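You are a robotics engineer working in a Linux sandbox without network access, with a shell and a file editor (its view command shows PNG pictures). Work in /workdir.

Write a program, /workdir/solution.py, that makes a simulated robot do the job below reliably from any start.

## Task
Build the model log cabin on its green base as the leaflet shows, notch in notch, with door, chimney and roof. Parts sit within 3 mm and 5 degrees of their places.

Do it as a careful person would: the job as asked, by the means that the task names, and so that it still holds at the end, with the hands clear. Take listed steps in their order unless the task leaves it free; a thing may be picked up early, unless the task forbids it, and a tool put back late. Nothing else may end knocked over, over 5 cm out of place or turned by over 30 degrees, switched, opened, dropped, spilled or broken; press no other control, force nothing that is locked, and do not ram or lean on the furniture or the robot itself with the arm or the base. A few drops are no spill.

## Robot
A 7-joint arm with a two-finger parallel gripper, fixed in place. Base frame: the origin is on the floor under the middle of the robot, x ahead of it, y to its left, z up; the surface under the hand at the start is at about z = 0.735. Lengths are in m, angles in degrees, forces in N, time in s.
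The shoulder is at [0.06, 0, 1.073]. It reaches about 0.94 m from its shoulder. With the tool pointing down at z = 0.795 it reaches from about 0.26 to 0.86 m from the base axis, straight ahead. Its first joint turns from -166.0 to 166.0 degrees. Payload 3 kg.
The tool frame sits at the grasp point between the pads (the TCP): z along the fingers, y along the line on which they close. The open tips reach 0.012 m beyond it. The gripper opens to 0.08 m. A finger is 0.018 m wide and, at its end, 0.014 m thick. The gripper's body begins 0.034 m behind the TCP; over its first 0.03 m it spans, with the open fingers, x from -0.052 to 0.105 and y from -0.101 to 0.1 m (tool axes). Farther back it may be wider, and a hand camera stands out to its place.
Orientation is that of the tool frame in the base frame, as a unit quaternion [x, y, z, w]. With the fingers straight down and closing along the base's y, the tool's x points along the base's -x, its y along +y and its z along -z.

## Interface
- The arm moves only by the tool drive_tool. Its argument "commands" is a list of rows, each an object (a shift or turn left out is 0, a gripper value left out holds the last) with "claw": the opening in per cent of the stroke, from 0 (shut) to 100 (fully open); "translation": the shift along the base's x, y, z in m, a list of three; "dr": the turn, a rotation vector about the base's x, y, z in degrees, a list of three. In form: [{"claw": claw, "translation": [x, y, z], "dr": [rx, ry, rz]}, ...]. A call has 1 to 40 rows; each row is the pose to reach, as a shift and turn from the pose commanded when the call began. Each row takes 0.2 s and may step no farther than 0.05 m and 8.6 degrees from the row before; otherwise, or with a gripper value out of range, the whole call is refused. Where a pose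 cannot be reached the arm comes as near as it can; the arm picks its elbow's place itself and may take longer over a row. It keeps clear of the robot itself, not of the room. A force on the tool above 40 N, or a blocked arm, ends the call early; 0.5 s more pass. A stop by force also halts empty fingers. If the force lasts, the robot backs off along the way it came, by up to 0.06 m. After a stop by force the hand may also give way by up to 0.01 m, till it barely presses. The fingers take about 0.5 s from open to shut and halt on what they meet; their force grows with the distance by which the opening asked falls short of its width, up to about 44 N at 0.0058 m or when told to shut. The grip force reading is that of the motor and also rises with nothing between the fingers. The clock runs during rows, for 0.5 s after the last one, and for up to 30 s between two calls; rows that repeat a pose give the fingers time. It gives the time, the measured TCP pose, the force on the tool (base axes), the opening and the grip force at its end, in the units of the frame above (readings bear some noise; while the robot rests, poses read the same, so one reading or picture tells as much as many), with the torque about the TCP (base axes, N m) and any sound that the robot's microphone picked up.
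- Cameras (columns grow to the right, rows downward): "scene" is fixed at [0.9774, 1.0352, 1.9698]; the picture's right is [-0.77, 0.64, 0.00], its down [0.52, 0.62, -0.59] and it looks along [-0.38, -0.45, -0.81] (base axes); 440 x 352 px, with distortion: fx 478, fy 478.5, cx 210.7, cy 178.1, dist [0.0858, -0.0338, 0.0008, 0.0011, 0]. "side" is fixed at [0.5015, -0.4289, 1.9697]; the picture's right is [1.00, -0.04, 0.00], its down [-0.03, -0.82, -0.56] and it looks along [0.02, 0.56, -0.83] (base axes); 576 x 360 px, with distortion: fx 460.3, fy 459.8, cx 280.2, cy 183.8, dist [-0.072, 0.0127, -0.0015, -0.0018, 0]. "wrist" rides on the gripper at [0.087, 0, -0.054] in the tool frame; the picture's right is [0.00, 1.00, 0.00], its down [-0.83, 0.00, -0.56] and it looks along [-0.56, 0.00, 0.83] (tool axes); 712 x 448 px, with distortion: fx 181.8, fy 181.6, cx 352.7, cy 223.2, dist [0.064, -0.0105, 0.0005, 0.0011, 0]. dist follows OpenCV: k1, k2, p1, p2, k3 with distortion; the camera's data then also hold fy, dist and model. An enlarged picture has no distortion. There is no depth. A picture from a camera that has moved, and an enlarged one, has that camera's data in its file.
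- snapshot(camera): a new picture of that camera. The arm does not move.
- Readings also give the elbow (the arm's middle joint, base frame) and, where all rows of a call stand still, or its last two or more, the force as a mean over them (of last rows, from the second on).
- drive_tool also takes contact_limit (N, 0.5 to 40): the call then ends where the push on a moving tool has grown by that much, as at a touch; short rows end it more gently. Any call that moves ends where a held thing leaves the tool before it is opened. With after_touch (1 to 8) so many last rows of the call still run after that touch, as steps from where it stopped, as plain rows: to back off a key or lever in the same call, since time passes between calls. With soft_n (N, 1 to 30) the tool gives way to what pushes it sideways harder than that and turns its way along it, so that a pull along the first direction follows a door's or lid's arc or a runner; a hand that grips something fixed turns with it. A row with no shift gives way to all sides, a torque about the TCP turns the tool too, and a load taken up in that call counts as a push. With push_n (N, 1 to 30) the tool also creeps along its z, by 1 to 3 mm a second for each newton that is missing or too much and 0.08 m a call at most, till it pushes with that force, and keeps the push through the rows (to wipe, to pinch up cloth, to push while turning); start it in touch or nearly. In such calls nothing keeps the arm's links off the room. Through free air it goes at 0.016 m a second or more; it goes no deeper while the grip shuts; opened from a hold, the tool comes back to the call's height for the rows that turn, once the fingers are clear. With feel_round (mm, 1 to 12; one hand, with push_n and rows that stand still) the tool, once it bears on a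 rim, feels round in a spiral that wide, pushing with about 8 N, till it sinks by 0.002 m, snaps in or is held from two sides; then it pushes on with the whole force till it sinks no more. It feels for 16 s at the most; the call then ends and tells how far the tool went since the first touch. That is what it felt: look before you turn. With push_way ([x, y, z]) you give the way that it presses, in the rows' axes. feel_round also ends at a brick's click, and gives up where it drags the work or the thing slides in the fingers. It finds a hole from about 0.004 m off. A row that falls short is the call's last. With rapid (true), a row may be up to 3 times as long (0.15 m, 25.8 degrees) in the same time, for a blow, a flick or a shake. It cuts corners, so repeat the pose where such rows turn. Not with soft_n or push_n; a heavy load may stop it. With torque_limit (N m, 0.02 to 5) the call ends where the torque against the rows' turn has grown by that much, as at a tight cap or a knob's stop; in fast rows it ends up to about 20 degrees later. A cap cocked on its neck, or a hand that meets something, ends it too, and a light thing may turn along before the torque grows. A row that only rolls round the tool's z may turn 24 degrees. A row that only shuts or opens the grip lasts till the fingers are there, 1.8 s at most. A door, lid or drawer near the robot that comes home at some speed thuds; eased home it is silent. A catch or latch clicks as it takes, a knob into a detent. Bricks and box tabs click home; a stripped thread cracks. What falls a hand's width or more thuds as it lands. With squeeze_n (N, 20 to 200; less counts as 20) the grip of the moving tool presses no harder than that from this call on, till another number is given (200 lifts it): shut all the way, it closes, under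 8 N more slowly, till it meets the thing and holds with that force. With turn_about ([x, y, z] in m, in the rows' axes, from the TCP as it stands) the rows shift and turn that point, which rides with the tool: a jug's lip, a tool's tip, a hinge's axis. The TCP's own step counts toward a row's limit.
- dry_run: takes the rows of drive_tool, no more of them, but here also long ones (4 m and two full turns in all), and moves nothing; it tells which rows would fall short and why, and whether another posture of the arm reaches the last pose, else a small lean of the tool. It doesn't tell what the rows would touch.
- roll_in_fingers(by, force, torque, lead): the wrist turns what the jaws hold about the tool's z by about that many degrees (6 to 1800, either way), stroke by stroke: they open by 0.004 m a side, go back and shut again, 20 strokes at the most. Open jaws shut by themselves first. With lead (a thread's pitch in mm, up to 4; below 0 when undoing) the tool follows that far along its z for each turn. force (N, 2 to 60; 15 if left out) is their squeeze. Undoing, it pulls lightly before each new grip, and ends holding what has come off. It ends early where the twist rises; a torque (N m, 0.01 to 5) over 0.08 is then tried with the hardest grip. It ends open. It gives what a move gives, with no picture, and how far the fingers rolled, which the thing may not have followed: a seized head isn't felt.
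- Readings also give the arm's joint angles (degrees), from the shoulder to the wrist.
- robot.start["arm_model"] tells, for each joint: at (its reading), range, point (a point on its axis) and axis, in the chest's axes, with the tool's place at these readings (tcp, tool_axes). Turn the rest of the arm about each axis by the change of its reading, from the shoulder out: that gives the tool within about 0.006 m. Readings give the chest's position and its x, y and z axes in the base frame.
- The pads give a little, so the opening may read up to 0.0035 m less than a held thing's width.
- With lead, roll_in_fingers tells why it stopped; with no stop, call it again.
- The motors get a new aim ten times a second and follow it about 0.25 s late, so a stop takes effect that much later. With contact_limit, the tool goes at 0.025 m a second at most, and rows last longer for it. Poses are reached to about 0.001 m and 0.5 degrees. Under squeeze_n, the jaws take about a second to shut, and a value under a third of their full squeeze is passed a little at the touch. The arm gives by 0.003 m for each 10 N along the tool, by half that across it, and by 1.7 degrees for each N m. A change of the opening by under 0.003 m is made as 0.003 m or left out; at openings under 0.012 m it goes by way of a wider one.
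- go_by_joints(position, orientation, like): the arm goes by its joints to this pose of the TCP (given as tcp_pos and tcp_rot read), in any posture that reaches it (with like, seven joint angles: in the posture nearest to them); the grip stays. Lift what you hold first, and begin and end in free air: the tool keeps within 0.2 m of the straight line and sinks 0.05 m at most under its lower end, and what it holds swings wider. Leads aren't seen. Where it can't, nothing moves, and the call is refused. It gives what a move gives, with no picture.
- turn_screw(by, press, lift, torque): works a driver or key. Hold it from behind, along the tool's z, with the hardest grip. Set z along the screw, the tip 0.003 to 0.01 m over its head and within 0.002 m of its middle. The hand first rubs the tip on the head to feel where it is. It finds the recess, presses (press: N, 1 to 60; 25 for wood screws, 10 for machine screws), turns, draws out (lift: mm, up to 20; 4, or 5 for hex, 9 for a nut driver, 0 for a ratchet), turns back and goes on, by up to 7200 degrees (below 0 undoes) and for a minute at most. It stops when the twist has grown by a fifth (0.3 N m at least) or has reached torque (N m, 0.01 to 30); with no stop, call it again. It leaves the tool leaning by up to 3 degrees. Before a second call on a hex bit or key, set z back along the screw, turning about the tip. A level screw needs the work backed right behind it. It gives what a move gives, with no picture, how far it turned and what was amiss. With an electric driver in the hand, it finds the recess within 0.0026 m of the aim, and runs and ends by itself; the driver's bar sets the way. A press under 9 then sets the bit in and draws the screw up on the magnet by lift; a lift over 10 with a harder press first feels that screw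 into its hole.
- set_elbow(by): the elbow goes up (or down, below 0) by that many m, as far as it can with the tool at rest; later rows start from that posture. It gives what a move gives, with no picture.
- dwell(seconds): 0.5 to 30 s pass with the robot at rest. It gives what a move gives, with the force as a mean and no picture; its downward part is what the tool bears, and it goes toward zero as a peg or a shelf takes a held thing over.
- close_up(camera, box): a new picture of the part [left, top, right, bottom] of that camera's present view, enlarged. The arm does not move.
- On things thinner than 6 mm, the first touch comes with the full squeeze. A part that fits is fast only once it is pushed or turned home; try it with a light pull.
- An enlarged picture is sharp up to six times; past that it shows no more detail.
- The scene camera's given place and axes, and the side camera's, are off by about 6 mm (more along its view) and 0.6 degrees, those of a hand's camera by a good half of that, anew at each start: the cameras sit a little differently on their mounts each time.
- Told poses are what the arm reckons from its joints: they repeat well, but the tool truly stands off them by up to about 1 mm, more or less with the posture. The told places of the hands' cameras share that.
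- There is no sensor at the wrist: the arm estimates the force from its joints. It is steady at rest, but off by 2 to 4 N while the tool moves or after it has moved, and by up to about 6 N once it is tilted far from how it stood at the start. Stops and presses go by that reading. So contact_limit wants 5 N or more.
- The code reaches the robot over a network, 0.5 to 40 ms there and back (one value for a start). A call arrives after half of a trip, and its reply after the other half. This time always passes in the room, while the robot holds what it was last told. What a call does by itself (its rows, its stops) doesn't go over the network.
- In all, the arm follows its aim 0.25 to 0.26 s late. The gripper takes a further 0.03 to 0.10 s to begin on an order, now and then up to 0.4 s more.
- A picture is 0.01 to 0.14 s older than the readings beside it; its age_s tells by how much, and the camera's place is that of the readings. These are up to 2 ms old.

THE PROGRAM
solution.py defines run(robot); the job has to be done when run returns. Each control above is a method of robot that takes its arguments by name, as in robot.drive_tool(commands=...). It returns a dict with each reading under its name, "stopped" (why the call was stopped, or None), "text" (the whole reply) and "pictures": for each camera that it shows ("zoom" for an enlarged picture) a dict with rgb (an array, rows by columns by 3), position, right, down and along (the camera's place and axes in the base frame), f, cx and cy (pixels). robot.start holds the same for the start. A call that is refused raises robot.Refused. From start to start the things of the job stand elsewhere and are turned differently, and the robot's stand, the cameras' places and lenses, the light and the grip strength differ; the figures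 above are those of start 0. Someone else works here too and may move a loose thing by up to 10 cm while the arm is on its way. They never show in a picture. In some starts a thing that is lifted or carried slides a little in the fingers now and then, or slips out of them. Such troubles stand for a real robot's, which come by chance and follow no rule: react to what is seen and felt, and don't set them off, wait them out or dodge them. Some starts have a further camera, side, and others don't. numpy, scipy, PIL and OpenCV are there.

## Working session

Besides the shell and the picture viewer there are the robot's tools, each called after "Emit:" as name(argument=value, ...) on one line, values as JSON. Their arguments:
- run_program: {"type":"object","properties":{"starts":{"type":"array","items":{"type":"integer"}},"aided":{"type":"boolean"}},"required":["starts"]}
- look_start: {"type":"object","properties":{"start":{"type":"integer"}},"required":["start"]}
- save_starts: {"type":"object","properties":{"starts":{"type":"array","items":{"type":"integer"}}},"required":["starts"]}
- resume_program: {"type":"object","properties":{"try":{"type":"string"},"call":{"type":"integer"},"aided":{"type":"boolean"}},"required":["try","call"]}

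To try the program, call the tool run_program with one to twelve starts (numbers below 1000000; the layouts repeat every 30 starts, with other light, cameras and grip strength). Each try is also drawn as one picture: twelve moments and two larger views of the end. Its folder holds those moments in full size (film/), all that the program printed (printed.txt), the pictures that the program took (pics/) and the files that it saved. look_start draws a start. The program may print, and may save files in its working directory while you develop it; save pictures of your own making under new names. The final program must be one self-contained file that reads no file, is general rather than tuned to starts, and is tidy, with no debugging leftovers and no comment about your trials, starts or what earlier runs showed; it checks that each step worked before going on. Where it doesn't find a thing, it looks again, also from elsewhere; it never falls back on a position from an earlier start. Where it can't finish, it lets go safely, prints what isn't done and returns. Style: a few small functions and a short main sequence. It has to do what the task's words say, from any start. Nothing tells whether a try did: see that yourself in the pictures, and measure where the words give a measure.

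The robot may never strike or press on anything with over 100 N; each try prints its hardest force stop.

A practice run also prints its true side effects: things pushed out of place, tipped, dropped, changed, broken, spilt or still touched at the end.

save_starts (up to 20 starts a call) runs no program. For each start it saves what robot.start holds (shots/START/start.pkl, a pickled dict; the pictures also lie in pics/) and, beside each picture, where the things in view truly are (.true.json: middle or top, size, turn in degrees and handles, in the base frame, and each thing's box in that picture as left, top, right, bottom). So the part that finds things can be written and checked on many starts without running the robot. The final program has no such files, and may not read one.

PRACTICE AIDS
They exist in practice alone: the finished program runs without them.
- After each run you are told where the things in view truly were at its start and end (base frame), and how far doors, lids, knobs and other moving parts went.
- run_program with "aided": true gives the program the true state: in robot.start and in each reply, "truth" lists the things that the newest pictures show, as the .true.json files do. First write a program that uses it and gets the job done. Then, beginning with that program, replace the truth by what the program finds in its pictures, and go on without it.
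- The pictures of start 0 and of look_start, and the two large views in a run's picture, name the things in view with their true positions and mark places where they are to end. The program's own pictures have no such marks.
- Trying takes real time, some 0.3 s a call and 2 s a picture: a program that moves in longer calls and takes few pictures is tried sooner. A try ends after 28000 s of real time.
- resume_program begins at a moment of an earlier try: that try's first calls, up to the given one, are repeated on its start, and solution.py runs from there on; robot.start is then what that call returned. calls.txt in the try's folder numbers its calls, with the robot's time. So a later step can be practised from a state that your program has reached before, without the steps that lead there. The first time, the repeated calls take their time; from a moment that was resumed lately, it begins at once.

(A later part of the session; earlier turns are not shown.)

```bash
cd /workdir && cat src/e_site.py src/f_plan.py
```

```text
# ---------------------------------------------------------------- Knowing the table

TOPS = {MAT: 9 * MM, BASE: -TABLE * MM}


def match(shape, guesses, view, others, doubts, slack=FREE):
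    """The likeness and pose of the best fit that starts from one of the guesses, with one of the doubts (mm)."""
    fits = [fit(shape, T, [view], doubt * MM, others, slack) for T in guesses for doubt in doubts]
    return max(((likeness(shape, T, [view], others), T) for T in fits), key=lambda found: found[0])


def measure(shape, T, view, others):
    """The likeness and pose of a part that a close view should show at T. Where it matches poorly,
    the part is sought round about."""
    def refined(score, found):
        if shape in LOGS and score > 0.15:
            found = fit(shape, fit_roll(shape, found, view, range(-90, 90, 5)), [view], MM, others)
            found = fit_roll(shape, found, view, range(-14, 15, 2))
            score = likeness(shape, found, [view], others)
        return score, found

    best = refined(*match(shape, alike(shape, T), view, others, (0.6, 1.5, 4)))
    if best[0] < 0.55:
        spread = np.r_[[5 * MM] * 3, 0.8 if shape in LOGS else 0.15, 0.08, 0.08]
        guesses = [T @ nudge(step) for step in np.random.default_rng(0).normal(0, spread, (60, 6))]
        best = max(best, refined(*match(shape, guesses, view, others, [3])), key=lambda found: found[0])
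    return best


def alike(shape, T):
    """Poses that a part seen roughly at T may truly have."""
    return [T @ pose(x=tilt) for tilt in ((0, -15, 15) if shape is PANEL else (0,))]


def twins(shape, T):
    """The poses in which a part looks just as at T."""
    return [T @ pose(x=x, z=z) for x in (0, 180)[:1 + (shape in LOGS)] for z in (0, 180)]


@functools.cache
def resting_poses(shape):
    return [resting(shape, pose(z=angle) @ rest)
            for rest in RESTS[shape] for angle in range(0, 180 if rest is UPRIGHT else 360, 4)]


def shadow(shape, T):
    return cv2.convexHull(np.float32(apply(T, shape.corners)[:, :2] / MM))


def overlap(a, b):
    """The share of the smaller of two things that the other covers, seen from above."""
    a, b = shadow(*a), shadow(*b)
    return cv2.intersectConvexConvex(a, b)[0] / min(cv2.contourArea(a), cv2.contourArea(b))


class Site:
    """Where things stand: the base, the mat and the leaflet, the parts built in and the loose ones."""

    def __init__(self, base):
        self.base, self.fixtures, self.built, self.sightings, self.loose = base, [], (), [], []
        self.floor, self.setbacks, self.origin = base[2, 3] + TABLE * MM, 0, None

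    @property
    def mat(self):
        return self.fixtures[0][1]

    @property
    def to_do(self):
        return [step for step in range(len(STEPS)) if step not in self.built]

    @property
    def fixed(self):
        return [(BASE, self.base), *self.fixtures, *[(STEPS[step][0], self.base @ STEPS[step][1]) for step in self.built]]

    def things(self, but=None):
        return self.fixed + [part for part in self.loose if part is not but]

    def ground(self, points):
        """The height of the table, the mat or the base's plate under each point."""
        heights = np.full(len(points), self.floor)
        for shape, at in self.fixed[::-1]:
            if shape in TOPS:
                local = apply(inv(at), points)[:, :2]
                heights[np.all((local > shape.low[:2]) & (local < shape.high[:2]), axis=1)] = self.floor + TOPS[shape]
        return heights

    def grounded(self, shape, T, view):
        """Slides a pose along the line of sight till the part rests on the ground."""
        points, ray = apply(T, shape.point), (T - view.T)[:3, 3]
        return pose(ray * np.max(self.ground(points) - points[:, 2]) / ray[2]) @ T

    def plausible(self, shape, T):
        """Whether a part could stand at T: on the table, and not sunk in it or in a fixed thing."""
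        inner = apply(T, shape.inner[::8])
        if TABLE_TOP.distance(apply(inv(self.mat), inner.mean(0))) > 0:
            return False
        sunk = [other.distance(apply(inv(at), inner)) < -MM for other, at in self.fixed if other is not MAT]
        return np.mean(np.any([inner[:, 2] < self.floor - 2 * MM, *sunk], axis=0)) < 0.15

    def forget(self, gone):
        self.sightings = [(score, part) for score, part in self.sightings if not gone(part)]
        self.choose()

    def weed(self):
        """Drops the sightings that are poor or were outdone."""
        self.sightings = [(score, part) for score, part in self.sightings if score > 0.33 and self.holds(part)]
        self.choose()

    def note(self, score, shape, T):
        """Records a sighting and gives the part."""
        self.sightings.append((score, (shape, T)))
        self.choose()
        return self.sightings[-1][1]

    def parts(self, shape):
        """The loose parts of a shape; only those on the base, if there are any."""
        parts = [part for part in self.loose if part[0] is shape]
        return [part for part in parts if self.on_base(part)] or parts

    def on_base(self, part):
        return overlap(part, (BASE, self.base)) > 0.15

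    def fills(self, part, seat):
        """Whether a part sits in a seat."""
        return any(near(part[1], twin, 2.5, 4) for twin in twins(part[0], self.base @ seat))

    def missing(self):
        """The kinds of parts of which too few are known."""
        return set(collections.Counter(STEPS[step][0] for step in self.to_do)
                   - collections.Counter(shape for shape, _ in self.loose))

    def holds(self, part):
        return any(part is other for other in self.loose)

    def choose(self):
        """Takes the best sightings that don't share a place as the loose parts."""
        left, self.loose = [STEPS[step][0] for step in self.to_do], []
        for _, part in sorted(self.sightings, key=lambda sighting: -sighting[0]):
            if part[0] in left and all(overlap(part, other) < 0.35 for other in self.loose):
                left.remove(part[0])
                self.loose.append(part)

    def study(self, view, middle, half):
        """Searches a patch of the table (mm in the cabin's frame) for the parts that are still needed."""
        needed = [STEPS[step][0] for step in self.to_do]
        wanted = [(shape, resting_poses(shape), needed.count(shape) + 9) for shape in NAMES if shape in needed]
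        for _, shape, T in search(view, self.base @ shift(*middle, TABLE + 5), np.array(half) * MM, wanted):
            score, T = match(shape, [self.grounded(shape, T, view)], view, self.fixtures, [4], LYING)
            if score > 0.15 and self.plausible(shape, T):
                T = match(shape, alike(shape, self.grounded(shape, T, view)), view, self.fixtures, [3], LYING)[1]
                score, T = match(shape, [self.grounded(shape, T, view)], view, self.fixtures, [2], LYING)
                if shape in (*LOGS, PANEL) or abs(T[2, :3]).max() > 0.985:
                    self.note(score * view.holds(apply(T, shape.point)).mean() ** 3, shape, T)

    def study_cabin(self, view):
        """Searches the top of the cabin for the missing parts."""
        top = max([STEPS[step][1][2, 3] for step in self.built], default=0) / MM + 6
        for height in np.arange(top, 0, -30)[:2]:
            wanted = [(shape, resting_poses(shape), 6) for shape in self.missing()]
            for _, shape, T in search(view, self.base @ shift(z=height), (0.12, 0.1), wanted) if wanted else ():
                score, T = measure(shape, T, view, self.fixed)
                if score > 0.5 and self.plausible(shape, T):
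                    self.note(score, shape, T)


# ---------------------------------------------------------------- Planning

# By how many mm the fingers may open wider than a part, the best first.
TAKING, LEAVING = np.array([16, 10, 7]), np.array([10, 5])


def clear(movers, things, floor, margin=1.5 * MM):
    """Whether the moving shapes keep a margin to the things and the table."""
    return (all(apply(T, shape.corners)[:, 2].min() > floor + margin for shape, T in movers)
            and not any(touches(*mover, *thing, margin) for mover in movers for thing in things))


def hand_at(T, gap):
    return [(fingers(round(gap)), T), (PALM, T), (CAMERA, T)]


def arm_clear(arm, joints, things, floor):
    """Whether the forearm and the wrist, taken as a row of balls, keep off the tall things and the table."""
    tool, points, _ = arm.forward(joints)
    balls = np.vstack([np.linspace(points[3], points[4], 6), (tool @ shift(z=-200))[:3, 3]])
    return balls[:, 2].min() > floor + 0.09 and all(
        shape.distance(apply(inv(T), balls)).min() > 0.08 for shape, T in things if shape in (EASEL, CHIMNEY))


@functools.cache
def grips(shape):
    """Every way to hold a part: the tool's poses in the part's frame, the widths held and how awkward each is."""
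    rows = [(at @ pose(y=pitch) @ pose(z=side) @ shift(z=-depth), width, risk + depth / 15)
            for at, width, risk in PINCHES[shape] for pitch in range(0, 360, 15) for side in (0, 180) for depth in (4, 8)]
    return [np.array(column) for column in zip(*rows)]


def strain(arm, shape, T):
    """How awkward tool poses are for the arm; infinite where they lean too far or are plainly out of its reach."""
    lean = np.degrees(np.arccos(np.clip(-T[..., 2, 2], -1, 1)))
    twist = abs(arm.bearings(T)[1] - arm.limits[6].mean())
    stretch = norm((T @ shift(z=-207))[..., :3, 3] - arm.shoulder, axis=-1)
    return np.where((lean < (42 if shape in LOGS else 62)) & (stretch < arm.span), lean / 40 + (twist / np.pi) ** 4, np.inf)


def opening(arm, site, T, gaps, others, own=(), margin=1.5 * MM):
    """The first of the gaps with which the hand has room to come to a pose and to leave it, or None."""
    def room(tool, gap, things=(*own, *others)):
        return clear(hand_at(tool, gap), things, site.floor, margin)

    joints, hover = arm.solve(T) if room(T, gaps[-1]) else None, T @ shift(z=-HOVER)
    if (joints is None or not arm_clear(arm, joints, others, site.floor)
            or any(arm.solve(away, joints) is None for away in (hover, shift(z=LIFT) @ T))
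            or not all(room(shift(z=rise) @ T, gaps[-1], others) for rise in (10, 25, LIFT))):
        return None
    return next((gap for gap in gaps if all(room(T @ shift(z=-back), gap) for back in range(0, HOVER + 1, 10))), None)


def release_gap(arm, site, goal):
    """The gap with which the part in the hand can be let go at a pose, or None."""
    return opening(arm, site, goal @ inv(arm.load[1]), arm.width + LEAVING, site.things(), margin=0)


Plan = collections.namedtuple("Plan", "cost part tool gap grip width")


def choose_grip(arm, site, part, goals):
    """The easiest way to take a part such that it can be set at one of the goals, or None.
    The more setbacks there have been, the more the choice is left to chance."""
    (shape, T), others = part, site.things(part)
    poses, widths, awkward = grips(shape)
    costs = awkward + strain(arm, shape, T @ poses) + strain(arm, shape, np.array(goals)[:, None] @ poses)
    costs += np.random.default_rng(site.setbacks).random(len(poses)) * (site.setbacks // 2) / 2
    taking = functools.cache(lambda k: opening(arm, site, T @ poses[k], widths[k] + TAKING, others, [part]))
    for j, k in zip(*np.unravel_index(np.argsort(costs, axis=None)[:np.isfinite(costs).sum()], costs.shape)):
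        if taking(k) and opening(arm, site, goals[j] @ poses[k], widths[k] + LEAVING, others, [(shape, goals[j])]):
            return Plan(costs[j, k], part, T @ poses[k], taking(k), poses[k], widths[k])
    return None


def free_places(site, shape, rest, count=4):
    """Frames on the mat, well away from the cabin, where a part that rests in this way has most room."""
    mat, outline, places = site.mat, apply(resting(shape, rest), shape.point[::10]), []
    others = cKDTree(np.vstack([apply(T, other.point[::4])[:, :2] for other, T in site.things() if other is not MAT]))
    for way in (UPRIGHT, CROSSWISE):
        room = (MAT.high - abs(apply(way, outline)).max(0))[:2] / MM - 15
        for x, y in itertools.product(*(np.linspace(-r, r, int(r / 5) + 1) for r in room)):
            T = mat @ shift(x, y, 9) @ way
            if abs((inv(site.base) @ T)[0, 3]) > 225 * MM:
                places.append((others.query(apply(T, outline)[:, :2])[0].min(), T))
    chosen = []
    for room, T in sorted(places, key=lambda place: -place[0]):
        if room > 15 * MM and len(chosen) < count and not any(near(T, other, 60, 45) for other in chosen):
            chosen.append(T)
    return [T @ pose(z=half_turn) @ resting(shape, rest) for T in chosen for half_turn in (0, 180)[:1 + (rest is not UPRIGHT)]]


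def seatings(site, shape, seat):
    """Lists of poses in which a part may be let go into its seat, the best first. Where the arm cannot lean
    enough, a panel is set on its upper edge and tips on to the slope, and a log is laid in still rolled."""
    T = site.base @ seat
    if shape is PANEL:
        return [twins(shape, T @ shift(y=36 + tilt / 8) @ pose(x=-tilt) @ shift(y=-35)) for tilt in range(0, 29, 7)]
    rolls = np.array([0, 15, 30, 45, 60] if shape in LOGS else [0])
    rises = shape.high[1] * (np.cos(np.radians(60 - rolls)) - 0.5)
    return [[twin for x in {roll, -roll} for twin in twins(shape, T @ pose((0, 0, rise), x=x))]
            for roll, rise in zip(rolls, rises)]


def destinations(arm, site, shape, seat):
    """Lists of poses to bring a part to, the best first: its seat, else a free place on the mat from which
    it can be seated."""
    seats = [] if seat is None else seatings(site, shape, seat)
    yield from seats
    for rest in RESTS[shape]:
        places = [place for place in free_places(site, shape, rest)
                  if not seats or any(choose_grip(arm, site, (shape, place), goals) for goals in seats[:4])]
        for roll in range(0, 91 if shape in LOGS else 1, 15) if places else ():
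            yield [twin for place in places for x in {roll, -roll} for twin in twins(shape, place @ pose(x=x))]


def choose_part(arm, site, parts, seat):
    """The plan for that one of the like parts which is easiest to bring nearer to the seat."""
    for goals in destinations(arm, site, parts[0][0], seat):
        plans = [plan for part in parts if (plan := choose_grip(arm, site, part, goals))]
        if plans:
            return min(plans, key=lambda plan: plan.cost)
    raise Trouble(f"no {NAMES[parts[0][0]]} can be gripped")


def choose_goal(arm, site, seat):
    """The best pose to which the part in the hand can be brought."""
    shape, held = arm.load
    for goals in destinations(arm, site, shape, seat):
        costs = strain(arm, None, np.array(goals) @ inv(held))
        for k in np.argsort(costs)[:np.isfinite(costs).sum()]:
            if release_gap(arm, site, goals[k]):
                return goals[k]
    raise Trouble(f"there is no place for the {NAMES[shape]}")


def hemmed_in(site, part, things):
    """Whether these things leave the hand no room straight over a part's middle."""
    poses, widths, awkward = grips(part[0])
    tools, widths = part[1] @ poses[awkward < 0.6], widths[awkward < 0.6]
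    plain = np.flatnonzero(tools[:, 2, 2] < tools[:, 2, 2].min() + 0.001)
    return not any(clear(hand_at(tools[k], widths[k] + 10), things, site.floor) for k in plain)


def find_route(arm, site, goal):
    """A free way for the hand and its load: straight up, across by the joints and straight down.
    Gives the pose at the top and the joint angles at the corners of the crossing."""
    things, last = site.things(), arm.solve(goal)

    def free(joints):
        T = arm.forward(joints)[0]
        movers = hand_at(T, arm.gap) + ([(arm.load[0], T @ arm.load[1])] if arm.load else [])
        return clear(movers, things, site.floor, 10 * MM) and arm_clear(arm, joints, things, site.floor)

    def crossing(a, b):
        span = norm((arm.forward(a)[0] - arm.forward(b)[0])[:3, 3]) + 0.12 * abs(a - b).max()
        return all(map(free, np.linspace(a, b, int(span / 0.015) + 2)))

    def climb(T, joints, height):
        while T[2, 3] < height - MM:
            higher = pose((0, 0, min(0.03, height - T[2, 3]))) @ T
            if (solved := arm.solve(higher, joints)) is None:
                break
            T, joints = higher, solved
        return T, joints

    def inland(T, height, by):
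        outward = (T[:3, 3] - arm.shoulder) * [1, 1, 0]
        return pose(unit(outward) * max(-by, 0.32 - norm(outward)) + (0, 0, max(0, height - T[2, 3]))) @ T

    for rise, back in itertools.product((0, 0.02, 0.04, 0.07, 0.11, 0.16, 0.24, 0.33), (0, 0.06, 0.15)):
        height = min(max(arm.T[2, 3], goal[2, 3]), site.floor + 0.2) + rise
        up, first = climb(arm.T, arm.joints, height)
        between = [arm.solve(inland(T, height, back)) for T in (arm.T, goal) if back]
        if last is not None and all(joints is not None for joints in between):
            corners = [first, *between, climb(goal, last, height)[1]]
            if all(map(crossing, corners, corners[1:])):
                return up, corners
    raise Trouble("there is no free way")


def travel(arm, site, goal):
    """Takes the hand to a pose by a free way."""
    if not near(arm.T, goal, 20, 8):
        up, corners = find_route(arm, site, goal)
        if not near(arm.T, up, 3, 1):
            arm.move(up)
        for a, b in zip(corners, corners[1:]):
            span = norm((arm.forward(a)[0] - arm.forward(b)[0])[:3, 3])
            for joints in np.linspace(a, b, int(span / 0.25) + 2)[1:]:
                arm.swing(joints)
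    if not near(arm.T, goal, 3, 1):
        arm.move(goal)


def overlook(arm, site, point, height, yaw):
    """Brings the hand about that high over a point, with the camera looking toward the yaw."""
    outward = unit((point - arm.shoulder) * [1, 1, 0])
    for aside, back, rise in itertools.product((0, 60, -60), (0, 0.06, -0.06, 0.12, 0.18, 0.25), (0, 0.08, 0.16)):
        T = pose(point - back * outward + (0, 0, height + rise), y=180, z=yaw + aside)
        if arm.solve(T) is not None and clear(hand_at(T, arm.gap), site.things(), site.floor, 20 * MM):
            return travel(arm, site, T)
    raise Trouble("a place cannot be looked at")
```

```bash
cd /workdir && cat src/g_job.py src/z_debug.py; cat lg.sh; cat mkres.py; cat lib.py
```

```text
# ---------------------------------------------------------------- Finding the things

def yaw_of(T):
    return np.degrees(np.arctan2(T[1, 0], T[0, 0]))


def patch(frame, middle, half, top=0):
    """The corners of a patch of the table, given in mm."""
    return apply(frame @ shift(*middle), block((-half[0], half[0]), (-half[1], half[1]), (TABLE, top)))


def base_candidates(arm, view, ground, half):
    found = search(view, ground, half, [(BASE, [pose(z=yaw) for yaw in range(0, 360, 3)], 3)])
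    return [T for _, _, T in found]


def find_base(arm):
    """Finds the base in the scene camera, or else in a sweep of the hand, and checks it from above."""
    level = pose((0, 0, SURFACE - TABLE * MM))
    arm.move(pose((0, 0, max(0, level[2, 3] + HIGH - arm.T[2, 3]))) @ arm.T)
    height, width = arm.robot.start["pictures"]["scene"]["rgb"].shape[:2]
    scene = View(arm.robot.close_up(camera="scene", box=[0, 0, width - 1, height - 1])["pictures"]["zoom"])
    places = [T @ shift(y=-90) @ CROSSWISE for T in base_candidates(arm, scene, level @ shift(x=400), (0.5, 0.8))]
    for place in places + [level @ pose(z=heading) @ shift(x=450) for heading in (45, 0, -45, 90, -90)]:
        with contextlib.suppress(Trouble):
            overlook(arm, Site(level), place[:3, 3], HIGH, yaw_of(place))
            view = arm.look(patch(place, (90, 0), (250, 300)))
            guesses = base_candidates(arm, view, place @ shift(x=90), (0.22, 0.25))
            score, base = match(BASE, guesses or [place], view, (), [6], (0.05, 0.05, 0.02, 1e-4, 1e-4, 0.5))
            if score > 0.3:
                return base
    raise Trouble("the base is not in sight")


def survey_views(arm, site, y=-90, turned=90):
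    """Views of the whole table in patches, each with its middle and its half sizes."""
    views = []
    for x, wide in ((-340, 280), (350, 280), (0, 170)):
        overlook(arm, site, (site.base @ shift(x, y))[:3, 3], HIGH, yaw_of(site.base) + turned)
        for middle, half in (((x, -110), (wide, 145)), ((x, 120), (280, 150))):
            view = arm.look(patch(site.base, middle, np.add(half, 25), 60 if x or middle[1] < 0 else 260))
            views.append((view, middle, half))
    return views


def find_fixtures(site, views):
    """Finds the mat and the leaflet."""
    poses = [pose(z=yaw) for yaw in np.arange(-24, 25, 1.5)]
    found = search(views[-1], site.base @ shift(0, 170, TABLE), (0.25, 0.12), [(LEAFLET, poses, 8)])
    fits = [fit(LEAFLET, T, views, 6 * MM, slack=LEVEL) for _, _, T in found]
    leaflet = max(fits, key=lambda T: likeness(LEAFLET, T, views), default=None)
    if leaflet is None or likeness(LEAFLET, leaflet, views) < 0.3:
        raise Trouble("the leaflet is not in sight")
    mat = fit(MAT, site.base @ shift(12, -49, TABLE), views, 12 * MM, [(BASE, site.base)], LEVEL)
    site.fixtures = [(MAT, mat), (EASEL, leaflet)]


def feel_base(arm, site):
    """Touches the base with the fingertips. Gives how much higher it is than it looked."""
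    touch = site.base @ shift(z=12) @ pose(y=180, z=90)
    arm.open(0)
    travel(arm, site, shift(z=20) @ touch)
    if not arm.reach(shift(z=-18) @ touch, stride=0.002, contact_limit=6):
        raise Trouble("the base was not felt")
    rise = pose((0, 0, (arm.T - touch)[2, 3]))
    arm.move(shift(z=HOVER) @ arm.T)
    return rise


def set_up(arm):
    """Finds the base, calibrates the hand camera on it and finds everything else."""
    site = Site(find_base(arm))
    patches = survey_views(arm, site)
    views = [view for view, _, _ in patches]
    find_fixtures(site, views)
    close = []
    for yaw in (0, 180, 90):
        travel(arm, site, site.base @ shift(13, -30, 170) @ pose(y=180, z=yaw) @ shift(x=-30))
        close.append(arm.look(apply(site.base, BASE.corners)))
    arm.mount, site.base = calibrate(site.base, views + close)
    rise = feel_base(arm, site)
    arm.mount, site = arm.mount @ inv(close[0].T) @ rise @ close[0].T, Site(rise @ site.base)
    for view in views:
        view.T = rise @ view.T
    find_fixtures(site, views)
    for found in patches[:-1]:
        site.study(*found)
    confirm(arm, site)
    return site


def survey(arm, site, attempt):
    """Searches the whole table anew, at each attempt from elsewhere."""
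    patches = survey_views(arm, site, *[(-90, 90), (-40, 0), (-40, 180)][attempt % 3])
    site.forget(lambda part: True)
    for found in patches[:-1]:
        site.study(*found)
    confirm(arm, site)
    if site.missing():
        look_around(arm, site, site.base[:3, 3], turned=90 * attempt)


def look_around(arm, site, point, half=150, turned=0):
    """Looks closely at the table round a point, and replaces what was known of the parts there."""
    heading = np.degrees(np.arctan2(*(point - arm.shoulder)[1::-1]))
    middle = apply(inv(site.base), point)[:2] / MM
    overlook(arm, site, (site.base @ shift(*middle))[:3, 3], 0.11 + half * MM, heading + turned)
    view = arm.look(patch(site.base, middle, (half + 70, half + 70), 40))
    site.forget(lambda part: np.all(abs(apply(inv(site.base) @ part[1], part[0].middle)[:2] / MM - middle) < half - 10)
                and likeness(*part, [view], site.fixed) < 0.5)
    site.study(view, middle, (half, half))
    if norm(middle) < half:
        site.weed()
        site.study_cabin(view)


def confirm(arm, site):
    """Takes a closer look at the parts that were seen only poorly."""
    visited = []
    for _ in range(8):
        places = [part[1][:3, 3] for score, part in site.sightings if score < 0.52 and site.holds(part)]
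        places = [place for place in places if all(norm(place - other) > 0.04 for other in visited)]
        if not places:
            break
        visited.append(places[0])
        site.forget(lambda part: norm(part[1][:3, 3] - places[0]) < 0.02)
        with contextlib.suppress(Trouble):
            look_around(arm, site, places[0], 60)
    site.weed()


# ---------------------------------------------------------------- Building

def sight(arm, site, part):
    """Measures a loose part from where the hand is. Gives the part."""
    shape, T = part
    view = arm.look(apply(T, shape.corners))
    score, seen = measure(shape, T, view, site.things(part))
    log("sight", shape, score, seen, view)
    site.forget(lambda other: other is part)
    if score < 0.4:
        raise Trouble(f"the {NAMES[shape]} is not where it was")
    return site.note(score + 0.3, shape, seen)


def measure_load(arm, view):
    """Measures how the part lies in the fingers."""
    shape, held = arm.load
    score, T = measure(shape, arm.T @ held, view, ())
    log("load", shape, score, T, view, inv(arm.T) @ T @ inv(held))
    if score < 0.3:
        raise Trouble(f"the {NAMES[shape]} does not show in the fingers")
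    arm.load = shape, inv(arm.T) @ T


def measure_cabin(site, view, parts):
    """Measures where the cabin stands, in a view that these parts hide some of."""
    score, base = match(cabin(site.built), [site.base], view, parts, [2], STEADY)
    log("base", BASE, score, base, view, inv(site.base) @ base)
    if score > 0.25:
        site.base = base


def take(arm, site, parts, seat):
    """Picks up the handiest of some like parts, after a look at it from just above."""
    plan = choose_part(arm, site, parts, seat)
    shape = plan.part[0]
    for _ in range(3):
        arm.open(plan.gap)
        travel(arm, site, plan.tool @ shift(z=-HOVER))
        part = sight(arm, site, plan.part)
        if near(part[1], plan.part[1], 2, 2):
            break
        plan = choose_part(arm, site, [part], seat)
        if near(arm.T, plan.tool @ shift(z=-HOVER), 10, 8):
            arm.open(plan.gap)
            break
    else:
        raise Trouble(f"the {NAMES[shape]} does not stay put")
    tool = part[1] @ inv(plan.part[1]) @ plan.tool
    log("take", shape, plan.cost, tool, None, plan.grip)
    arm.move(tool @ shift(z=-35))
    arm.move(tool, contact_limit=8)
    site.forget(lambda other: other is part)
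    site.origin = tool
    arm.grip(shape, inv(plan.grip), plan.width)
    arm.move(shift(z=LIFT) @ arm.T)
    measure_load(arm, arm.look(apply(arm.T @ arm.load[1], shape.corners)))


def line_up(arm, site, goal):
    """Brings the part in the hand just over a pose (in the cabin's frame), by sight of both.
    Gives the tool's pose that puts it there and the gap with which to let go."""
    shape = arm.load[0]
    travel(arm, site, shift(z=25) @ site.base @ goal @ inv(arm.load[1]))
    for _ in range(4):
        view = arm.look(np.vstack([apply(arm.T @ arm.load[1], shape.corners), apply(site.base, BASE.corners)]))
        measure_load(arm, view)
        measure_cabin(site, view, [(shape, arm.T @ arm.load[1])])
        tool, gap = site.base @ goal @ inv(arm.load[1]), release_gap(arm, site, site.base @ goal)
        if not gap:
            raise Trouble(f"the fingers have no room to set the {NAMES[shape]} down")
        steady = near(arm.T, shift(z=25) @ tool, 3, 5 if shape in LOGS else 2)
        arm.move(shift(z=25) @ tool)
        if steady:
            return tool, gap
    raise Trouble(f"the {NAMES[shape]} does not hold still in the fingers")


def set_down(arm, site, seat):
    """Lowers the part in the hand into the seat, or else on to the mat, lets it go and looks where it lies."""
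    shape, goal = arm.load[0], inv(site.base) @ choose_goal(arm, site, seat)
    tool, gap = line_up(arm, site, goal)
    stopped = arm.reach(shift(z=6) @ tool, contact_limit=7) or arm.reach(tool, stride=0.002, contact_limit=6)
    log("down", shape, stopped, arm.T @ arm.load[1], None, inv(tool) @ arm.T)
    if (arm.T - tool)[2, 3] > 2.5 * MM:
        raise Trouble(f"the {NAMES[shape]} does not go down")
    arm.release(gap)
    arm.move(arm.T @ shift(z=-HOVER))
    view = arm.look(np.vstack([apply(site.base @ goal, shape.corners), apply(site.base, BASE.corners)]))
    measure_cabin(site, view, [(shape, site.base @ goal)])
    score, T = measure(shape, site.base @ goal, view, site.fixed)
    log("seated", shape, score, T, view, inv(site.base @ goal) @ T)
    if score < 0.4:
        raise Trouble(f"the {NAMES[shape]} is not where it was let go")
    site.note(score + 0.3, shape, T)


def put_back(arm, site):
    """Lowers the part in the hand by feel to where it was taken from, and lets it go."""
    travel(arm, site, shift(z=LIFT) @ site.origin)
    arm.reach(site.origin, stride=0.004, contact_limit=6)
    arm.release(arm.width + LEAVING[0])


def recover(arm, site):
    """Backs off after a failed step, at every other one puts the part back, and looks at what lies under the hand."""
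    arm.reach(arm.T)
    if arm.load:
        arm.reach(shift(z=LIFT if arm.T[2, 3] < site.floor + 0.25 else 0) @ arm.T)
        if site.setbacks % 2 == 0:
            put_back(arm, site)
    if not arm.load and arm.T[2, 3] < site.floor + HIGH:
        point = arm.T[:3, 3]
        arm.open(min(arm.gap + 8, 80))
        arm.reach(arm.T @ shift(z=-HOVER))
        look_around(arm, site, point)
        site.weed()


def in_the_way(site, shape, seat):
    """The loose parts that lie on the base, or that the hand could no longer get at once this seat is filled."""
    return [part for part in site.loose if site.on_base(part) and part[0] is not shape
            or hemmed_in(site, part, [*site.fixed, (shape, site.base @ seat)]) and not hemmed_in(site, part, site.fixed)]


def advance(arm, site, shape, seat, attempt):
    """Makes one move toward filling a seat: clears a part out of the way, or brings one nearer to the seat."""
    if not arm.load:
        if not site.parts(shape) or attempt % 5 == 4:
            survey(arm, site, attempt)
        if not site.parts(shape):
            raise Trouble(f"no {NAMES[shape]} is in sight")
        parts = attempt < 3 and in_the_way(site, shape, seat)[:1] or site.parts(shape)
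        take(arm, site, parts, seat if parts[0][0] is shape else None)
    set_down(arm, site, seat if arm.load[0] is shape else None)


def build_in(arm, site, step):
    """Works at one of the leaflet's steps till its part is seen in its seat."""
    shape, seat = STEPS[step]
    site.setbacks = 0
    for attempt in range(14):
        try:
            advance(arm, site, shape, seat, attempt)
        except Trouble as trouble:
            print(f"Trying again: {trouble}")
            site.setbacks += 1
            with contextlib.suppress(Trouble):
                recover(arm, site)
        if any(site.fills(part, seat) for part in site.parts(shape)):
            site.built += (step,)
            return site.forget(lambda part: site.fills(part, seat))
    raise Trouble(f"the {NAMES[shape]} could not be seated")


def inspect(arm, site):
    """Looks at the cabin from two sides. Parts that no longer show in their seats count as not built."""
    views = []
    for turned in (50, 130):
        overlook(arm, site, (site.base @ pose(z=turned) @ shift(x=-60))[:3, 3], 0.2, yaw_of(site.base) + turned)
        views.append(arm.look(apply(site.base, cabin(site.built).corners)))
    measure_cabin(site, views[0], [])
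    for step in site.built:
        shape, T = STEPS[step][0], site.base @ STEPS[step][1]
        others = [thing for thing in site.fixed if not (thing[0] is shape and near(thing[1], T, 1, 1))]
        count = sum(len(view.visible(shape, T, others)) for view in views)
        seen = fit(shape, T, views, 1.5 * MM, others)
        log(f"inspect{step} {count} {likeness(shape, T, views, others):.2f}", shape, likeness(shape, seen, views, others), seen, views[step % 2], inv(T) @ seen)


def build(arm, site):
    while site.to_do:
        build_in(arm, site, site.to_do[0])
    inspect(arm, site)


def withdraw(arm, site):
    """Puts back what the hand still holds and lifts the hand clear."""
    with contextlib.suppress(Trouble):
        if arm.load:
            put_back(arm, site)
    with contextlib.suppress(Trouble):
        arm.reach(arm.T @ shift(z=-HOVER))


def run(robot):
    arm, site = Arm(robot), None
    try:
        site = set_up(arm)
        log("setup", BASE, 0, site.base, None, arm.mount, site)
        build(arm, site)
    except Trouble as trouble:
        print(f"Not done: {trouble}")
    withdraw(arm, site)


import pickle as _pickle
_S = {"n": 0, "log": [], "calls": 0, "snaps": []}
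_np = np.set_printoptions(suppress=True, linewidth=200)
_KEY = {globals()[k]: k for k in "BASE MAT LEAFLET EASEL LONG SHORT RIDGE GABLE PANEL DOOR CHIMNEY".split()}


def _show(T):
    import warnings
    warnings.simplefilter("ignore")
    return np.r_[T[:3, 3] * 1e3, Rotation.from_matrix(T[:3, :3]).as_euler("xyz", degrees=True)].round(1)


def _say(*words):
    with open("log.txt", "a") as f:
        print(f"c{_S['calls']}", *words, file=f)


def log(tag, shape, score, T, view=None, extra=None, site=None):
    if site:
        _S["B"] = site.base
        for sc, part in site.sightings:
            if site.holds(part):
                _say("   ", NAMES[part[0]], round(sc, 2), _show(inv(site.base) @ part[1]))
    B = np.eye(4) if site or "B" not in _S else _S["B"]
    _say(tag, NAMES.get(shape, ""), round(score, 2) if isinstance(score, float) else str(score)[:40], _show(inv(B) @ T),
         "" if extra is None else _show(extra), "" if view is None else f"pic{view.number}")
    if view is not None:
        _S["log"].append((tag, _KEY[shape], T, view.number, view.T))
        _pickle.dump(_S["log"], open("log.pkl", "wb"))


_init, _print, _build_in, _run = View.__init__, print, build_in, run


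def print(*a, **k):
    if "file" not in k:
        _say(*a)
    _print(*a, **k)


def _counted(self, *a, **k):
    _init(self, *a, **k)
    self.number = _S["n"]
    _S["n"] += 1


View.__init__ = _counted


def build_in(arm, site, step):
    _S["snaps"].append(dict(calls=_S["calls"], what='make room', base=site.base, mount=arm.mount, eye=arm.eye, built=len(site.built),
                            lens={k: v for k, v in arm.lens.items() if k != "rgb"}, size=arm.lens["rgb"].shape,
                            start={k: arm.robot.start[k] for k in ("arm_model", "chest position") if k in arm.robot.start},
                            T=arm.T, joints=arm.joints, gap=arm.gap,
                            fixtures=[(_KEY[s], T) for s, T in site.fixtures],
                            loose=[(sc, _KEY[p[0]], p[1]) for sc, p in site.sightings if site.holds(p)]))
    _pickle.dump(_S["snaps"], open("snaps.pkl", "wb"))
    _build_in(arm, site, step)


class _Robot:
    def __init__(self, robot):
        self._r, self.start, self.Refused = robot, robot.start, robot.Refused

    def __getattr__(self, name):
        def call(**k):
            _S["calls"] += 1
            reply = getattr(self._r, name)(**k)
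            if reply.get("stopped") or "sound" in reply["text"].lower():
                _say("  !", name, str(reply.get("stopped"))[:70], reply.get("contact_force"), reply.get("finger_gap"),
                     [line[:80] for line in reply["text"].splitlines() if "sound" in line.lower()])
            return reply
        return call


def _restore(robot, snap):
    robot.start = dict(robot.start, **snap["start"], pictures={"wrist": dict(snap["lens"], rgb=np.zeros(snap["size"]))})
    arm = Arm(robot)
    arm.eye, arm.mount = snap["eye"], snap["mount"]
    site = Site(snap["base"])
    site.fixtures, site.built = [(globals()[k], T) for k, T in snap["fixtures"]], tuple(range(snap["built"]))
    for sc, k, T in snap["loose"]:
        site.note(sc, globals()[k], T)
    _S["B"], _S["calls"] = site.base, snap["calls"]
    return arm, site


def run(robot):
    _run(_Robot(robot))
#!/bin/sh
# lg.sh RUN FROM TO : log lines between calls
awk -v a=$2 -v b=$3 '{n=substr($1,2)+0; if(n>=a&&n<=b) print}' runs/$1/log.txt | sed 's/  */ /g; s/\[ /[/g; s/stopped in row/row/; s/the force on the tool.*was ask[a-z]*//' | cut -c1-${4:-130}
# mkres.py RUN CALLS [exp.py]: solution.py that resumes at the snapshot taken at that call; no CALLS lists them
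import sys,pickle,glob,base64
run=sys.argv[1]; snaps=pickle.load(open(f'runs/{run}/snaps.pkl','rb'))
if len(sys.argv)==2: print([(s['calls'],s['built']) for s in snaps if s['what']=='make room']); sys.exit()
snap=[s for s in snaps if s['calls']<=int(sys.argv[2])][-1]
src=''.join(open(f).read() for f in sorted(glob.glob('src/*.py')))
src+=f'\n\nimport base64\n_SNAP=_pickle.loads(base64.b64decode({base64.b64encode(pickle.dumps(snap))!r}))\n'
src+=open(sys.argv[3]).read() if len(sys.argv)>3 else '''
def run(robot):
    arm, site = _restore(_Robot(robot), _SNAP)
    build(arm, site)
'''
open('solution.py','w').write(src); print(snap['calls'],snap['built'])
import sys,time,glob,os,pickle,warnings; warnings.simplefilter('ignore')
for f in sorted(glob.glob('/workdir/src/*.py')): exec(compile(open(f).read(),f,'exec'))
from dv import load; from mont import mont; from truthlib import truth
np.set_printoptions(suppress=True,linewidth=200)
NAME={globals()[k]:k for k in 'BASE MAT LEAFLET EASEL LONG SHORT RIDGE GABLE PANEL DOOR CHIMNEY PALM CAMERA'.split()}
KIND={'long toy log':LONG,'short toy log':SHORT,'toy gable':GABLE,'toy roof panel':PANEL,'toy ridge pole':RIDGE,'toy chimney':CHIMNEY}
def show(T): return np.r_[T[:3,3]*1e3,Rotation.from_matrix(T[:3,:3]).as_euler('xyz',degrees=True)].round(1)
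def start(s): return pickle.load(open(f'/workdir/shots/{s%30}/start.pkl','rb'))
def wrist_view(p,s,mount=np.eye(4),gap=80):
    st=start(s); T=pose(st['tcp_pos']); T[:3,:3]=Rotation.from_quat(st['tcp_rot']).as_matrix()
    tool=camera_pose(p)@inv(inv(T)@camera_pose(st['pictures']['wrist']))
    v=View(p,mount,[(fingers(gap),tool),(PALM,tool@shift(z=-2))]); v.rgb=p['rgb']; v.tool=tool; return v
def draw(v,items,s=1,im=None,col=(255,255,0)):
    if im is None: im=cv2.resize(v.rgb[:,:,::-1],None,fx=s,fy=s,interpolation=cv2.INTER_CUBIC)
    for shape,T in items:
        i=v.visible(shape,T,[o for o in items if o[1] is not T])
        for p in v.project(apply(T,shape.point[i]))[0]: cv2.circle(im,tuple(np.round(((p+.5)*s-.5)*8).astype(int)),6,col,-1,cv2.LINE_AA,3)
    return im
def zooms(run): return [load(f) for f in sorted(glob.glob(f'/workdir/runs/{run}/pics/*zoom.png'))]
def truebase(s):
    b=[t for t in truth(s%30) if 'base' in t['name']][0]
    return pose((*b['centre'][:2],.762),z=b['yaw'])@pose((-.0135,0,0))

def getsite(s):
    f=sorted(glob.glob(f'/workdir/runs/*_start{s}/snaps.pkl')); f=[x for x in f if pickle.load(open(x,'rb'))[0]['built']==0]
    if not f: return pickle.load(open(f'/workdir/tmp/site_{s}.pkl','rb'))
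    n=pickle.load(open(f[-1],'rb'))[0]; return n['base'],n['fixtures'],[(k,T) for _,k,T in n['loose']]

def truesite(s,sign=1):
    B=truebase(s); S=Site(B); S.fixtures=[(MAT,B@shift(12,-49,TABLE)),(EASEL,B@shift(0,150,TABLE))]
    def drop(sh,T):
        p=apply(T,sh.point); return pose((0,0,np.max(S.ground(p)-p[:,2])))@T
    for t in truth(s%30):
        sh=KIND.get(t['name'])
        if sh is None or sh is CHIMNEY: continue
        roll=(t.get('tilt',0)+90)%180-90 if sh in LOGS else 0
        roll=roll if abs(roll)>8 else 0
        c=[drop(sh,pose((*t['centre'][:2],1),z=t['yaw'])@pose(y=b)@pose(x=a+roll*sign)) for b in np.arange(-8,8.1,.5) for a in (range(-14,15,2) if sh is PANEL else [0])] if t['centre'][2]<.755 or sh is PANEL else [drop(sh,pose((*t['centre'][:2],1),z=t['yaw'],x=roll*sign))]
        S.note(1,sh,min(c,key=lambda T:apply(T,sh.middle)[2]))
    S.note(1,DOOR,B@shift(-380,52,-18)); return S

def logged(run,n,gap=None):
    """view n of a run with logged camera pose, and its log entries"""
    L=pickle.load(open(f'/workdir/runs/{run}/log.pkl','rb')); p=load(sorted(glob.glob(f'/workdir/runs/{run}/pics/*zoom.png'))[n])
    sn=pickle.load(open(f'/workdir/runs/{run}/snaps.pkl','rb'))[0]
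    v=View(p,sn['mount']); v.rgb=p['rgb']; v.tool=camera_pose(p)@inv(sn['eye'])
    if gap: v.screens=[(fingers(gap),v.tool),(PALM,v.tool@shift(z=-2))]
    return v,[(tag,globals()[k],T) for tag,k,T,m,VT in L if m==n],sn
```

```bash
cd /workdir && ./lg.sh 028_start29 296 400 150; echo; sed -n 325,345p runs/028_start29/calls.txt | cut -c1-260
```

```text
c298 sight chimney 0.77 [431.8 31.8 -17.1 0.2 -0. 21.5] pic66
c298 take chimney 0.27 [431.9 31.5 91.9 -180. 0.2 -68.5] [-0. -0. 109. 180. 0. -90.] 
c303 load chimney 0.76 [431.9 32.3 22.9 0.2 -0.1 21.9] [-0.5 0.5 0. 0.1 0.1 -0.1] pic67
c308 load chimney 0.68 [107.3 0.3 24.5 0.1 0.2 0.2] [0.3 -0.2 0.3 0.1 0.1 0.1] pic68
c308 base 0.46 [0.5 -0.3 -0.1 0. 0. 0.3] [0.6 -0.5 0.1 -0. -0. 0.1] pic68
c311 down chimney None [107.9 -0. 0.5 0.1 -0.2 0.2] [0.4 0.1 -0.6 0.2 -0.1 0.1] 
c314 base 0.5 [-0.2 -0. -0.3 0. 0. 0.3] [-0.7 0.3 -0.2 -0. -0. -0. ] pic69
c314 seated chimney 0.74 [107.6 -0.2 0.6 -0.1 -0.2 -0.3] [0.6 -0.7 0.9 -0.1 -0.2 -0.6] pic69
c319 sight door 0.8 [-380.3 52.6 -18.9 -0.3 0.1 -180. ] pic70
c319 take door 0.37 [-380.3 48.4 33.1 -179.9 0.3 -90. ] [-0. 4. 52. 180. 0. 90.] 
c324 load door 0.68 [-380.4 53.5 21.3 -1.8 0.5 180. ] [-0. 0.7 0.1 0.7 -1.6 -0.1] pic71
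c329 load door 0.6 [0.1 -68.8 25.7 0.4 0.2 -179.9] [0.6 -0. -0.3 0.2 0.3 0.2] pic72
c329 base 0.41 [-0.2 0.1 0. 0. 0. 0.2] [-0. 0.1 0.3 0. -0. -0.1] pic72
c332 down door None [-0.6 -66.9 0.4 0.2 -0.3 -179.9] [-0.3 0.4 -0.4 -0.3 0.2 0.1] 
c335 base 0.41 [-0.2 0.2 0.1 0. 0. 0.2] [0. 0.1 0.1 0. 0. -0. ] pic73
c335 seated door 0.78 [-0.5 -68.7 0.4 1.1 -0. -180. ] [0.5 1.9 0.3 1.1 -0. -0.1] pic73
c341 sight gable 0.29 [249.4 51.1 6.2 10.2 -8.6 -2.2] pic74
c341 Trying again: the gable is not where it was
c390 Trying again: no gable is in sight

325 444.2 s drive_tool
326 445.7 s go_by_joints
327 447.2 s go_by_joints
328 448.5 s drive_tool
329 448.5 s close_up
330 450.5 s drive_tool
331 452.0 s drive_tool
332 453.5 s drive_tool
333 454.2 s drive_tool
334 455.3 s drive_tool
335 455.3 s close_up
336 457.1 s drive_tool
337 458.6 s go_by_joints
338 461.8 s go_by_joints
339 463.4 s go_by_joints
340 464.3 s drive_tool
341 464.3 s close_up
342 468.4 s drive_tool
343 469.1 s drive_tool
344 470.4 s drive_tool
345 471.5 s drive_tool
```

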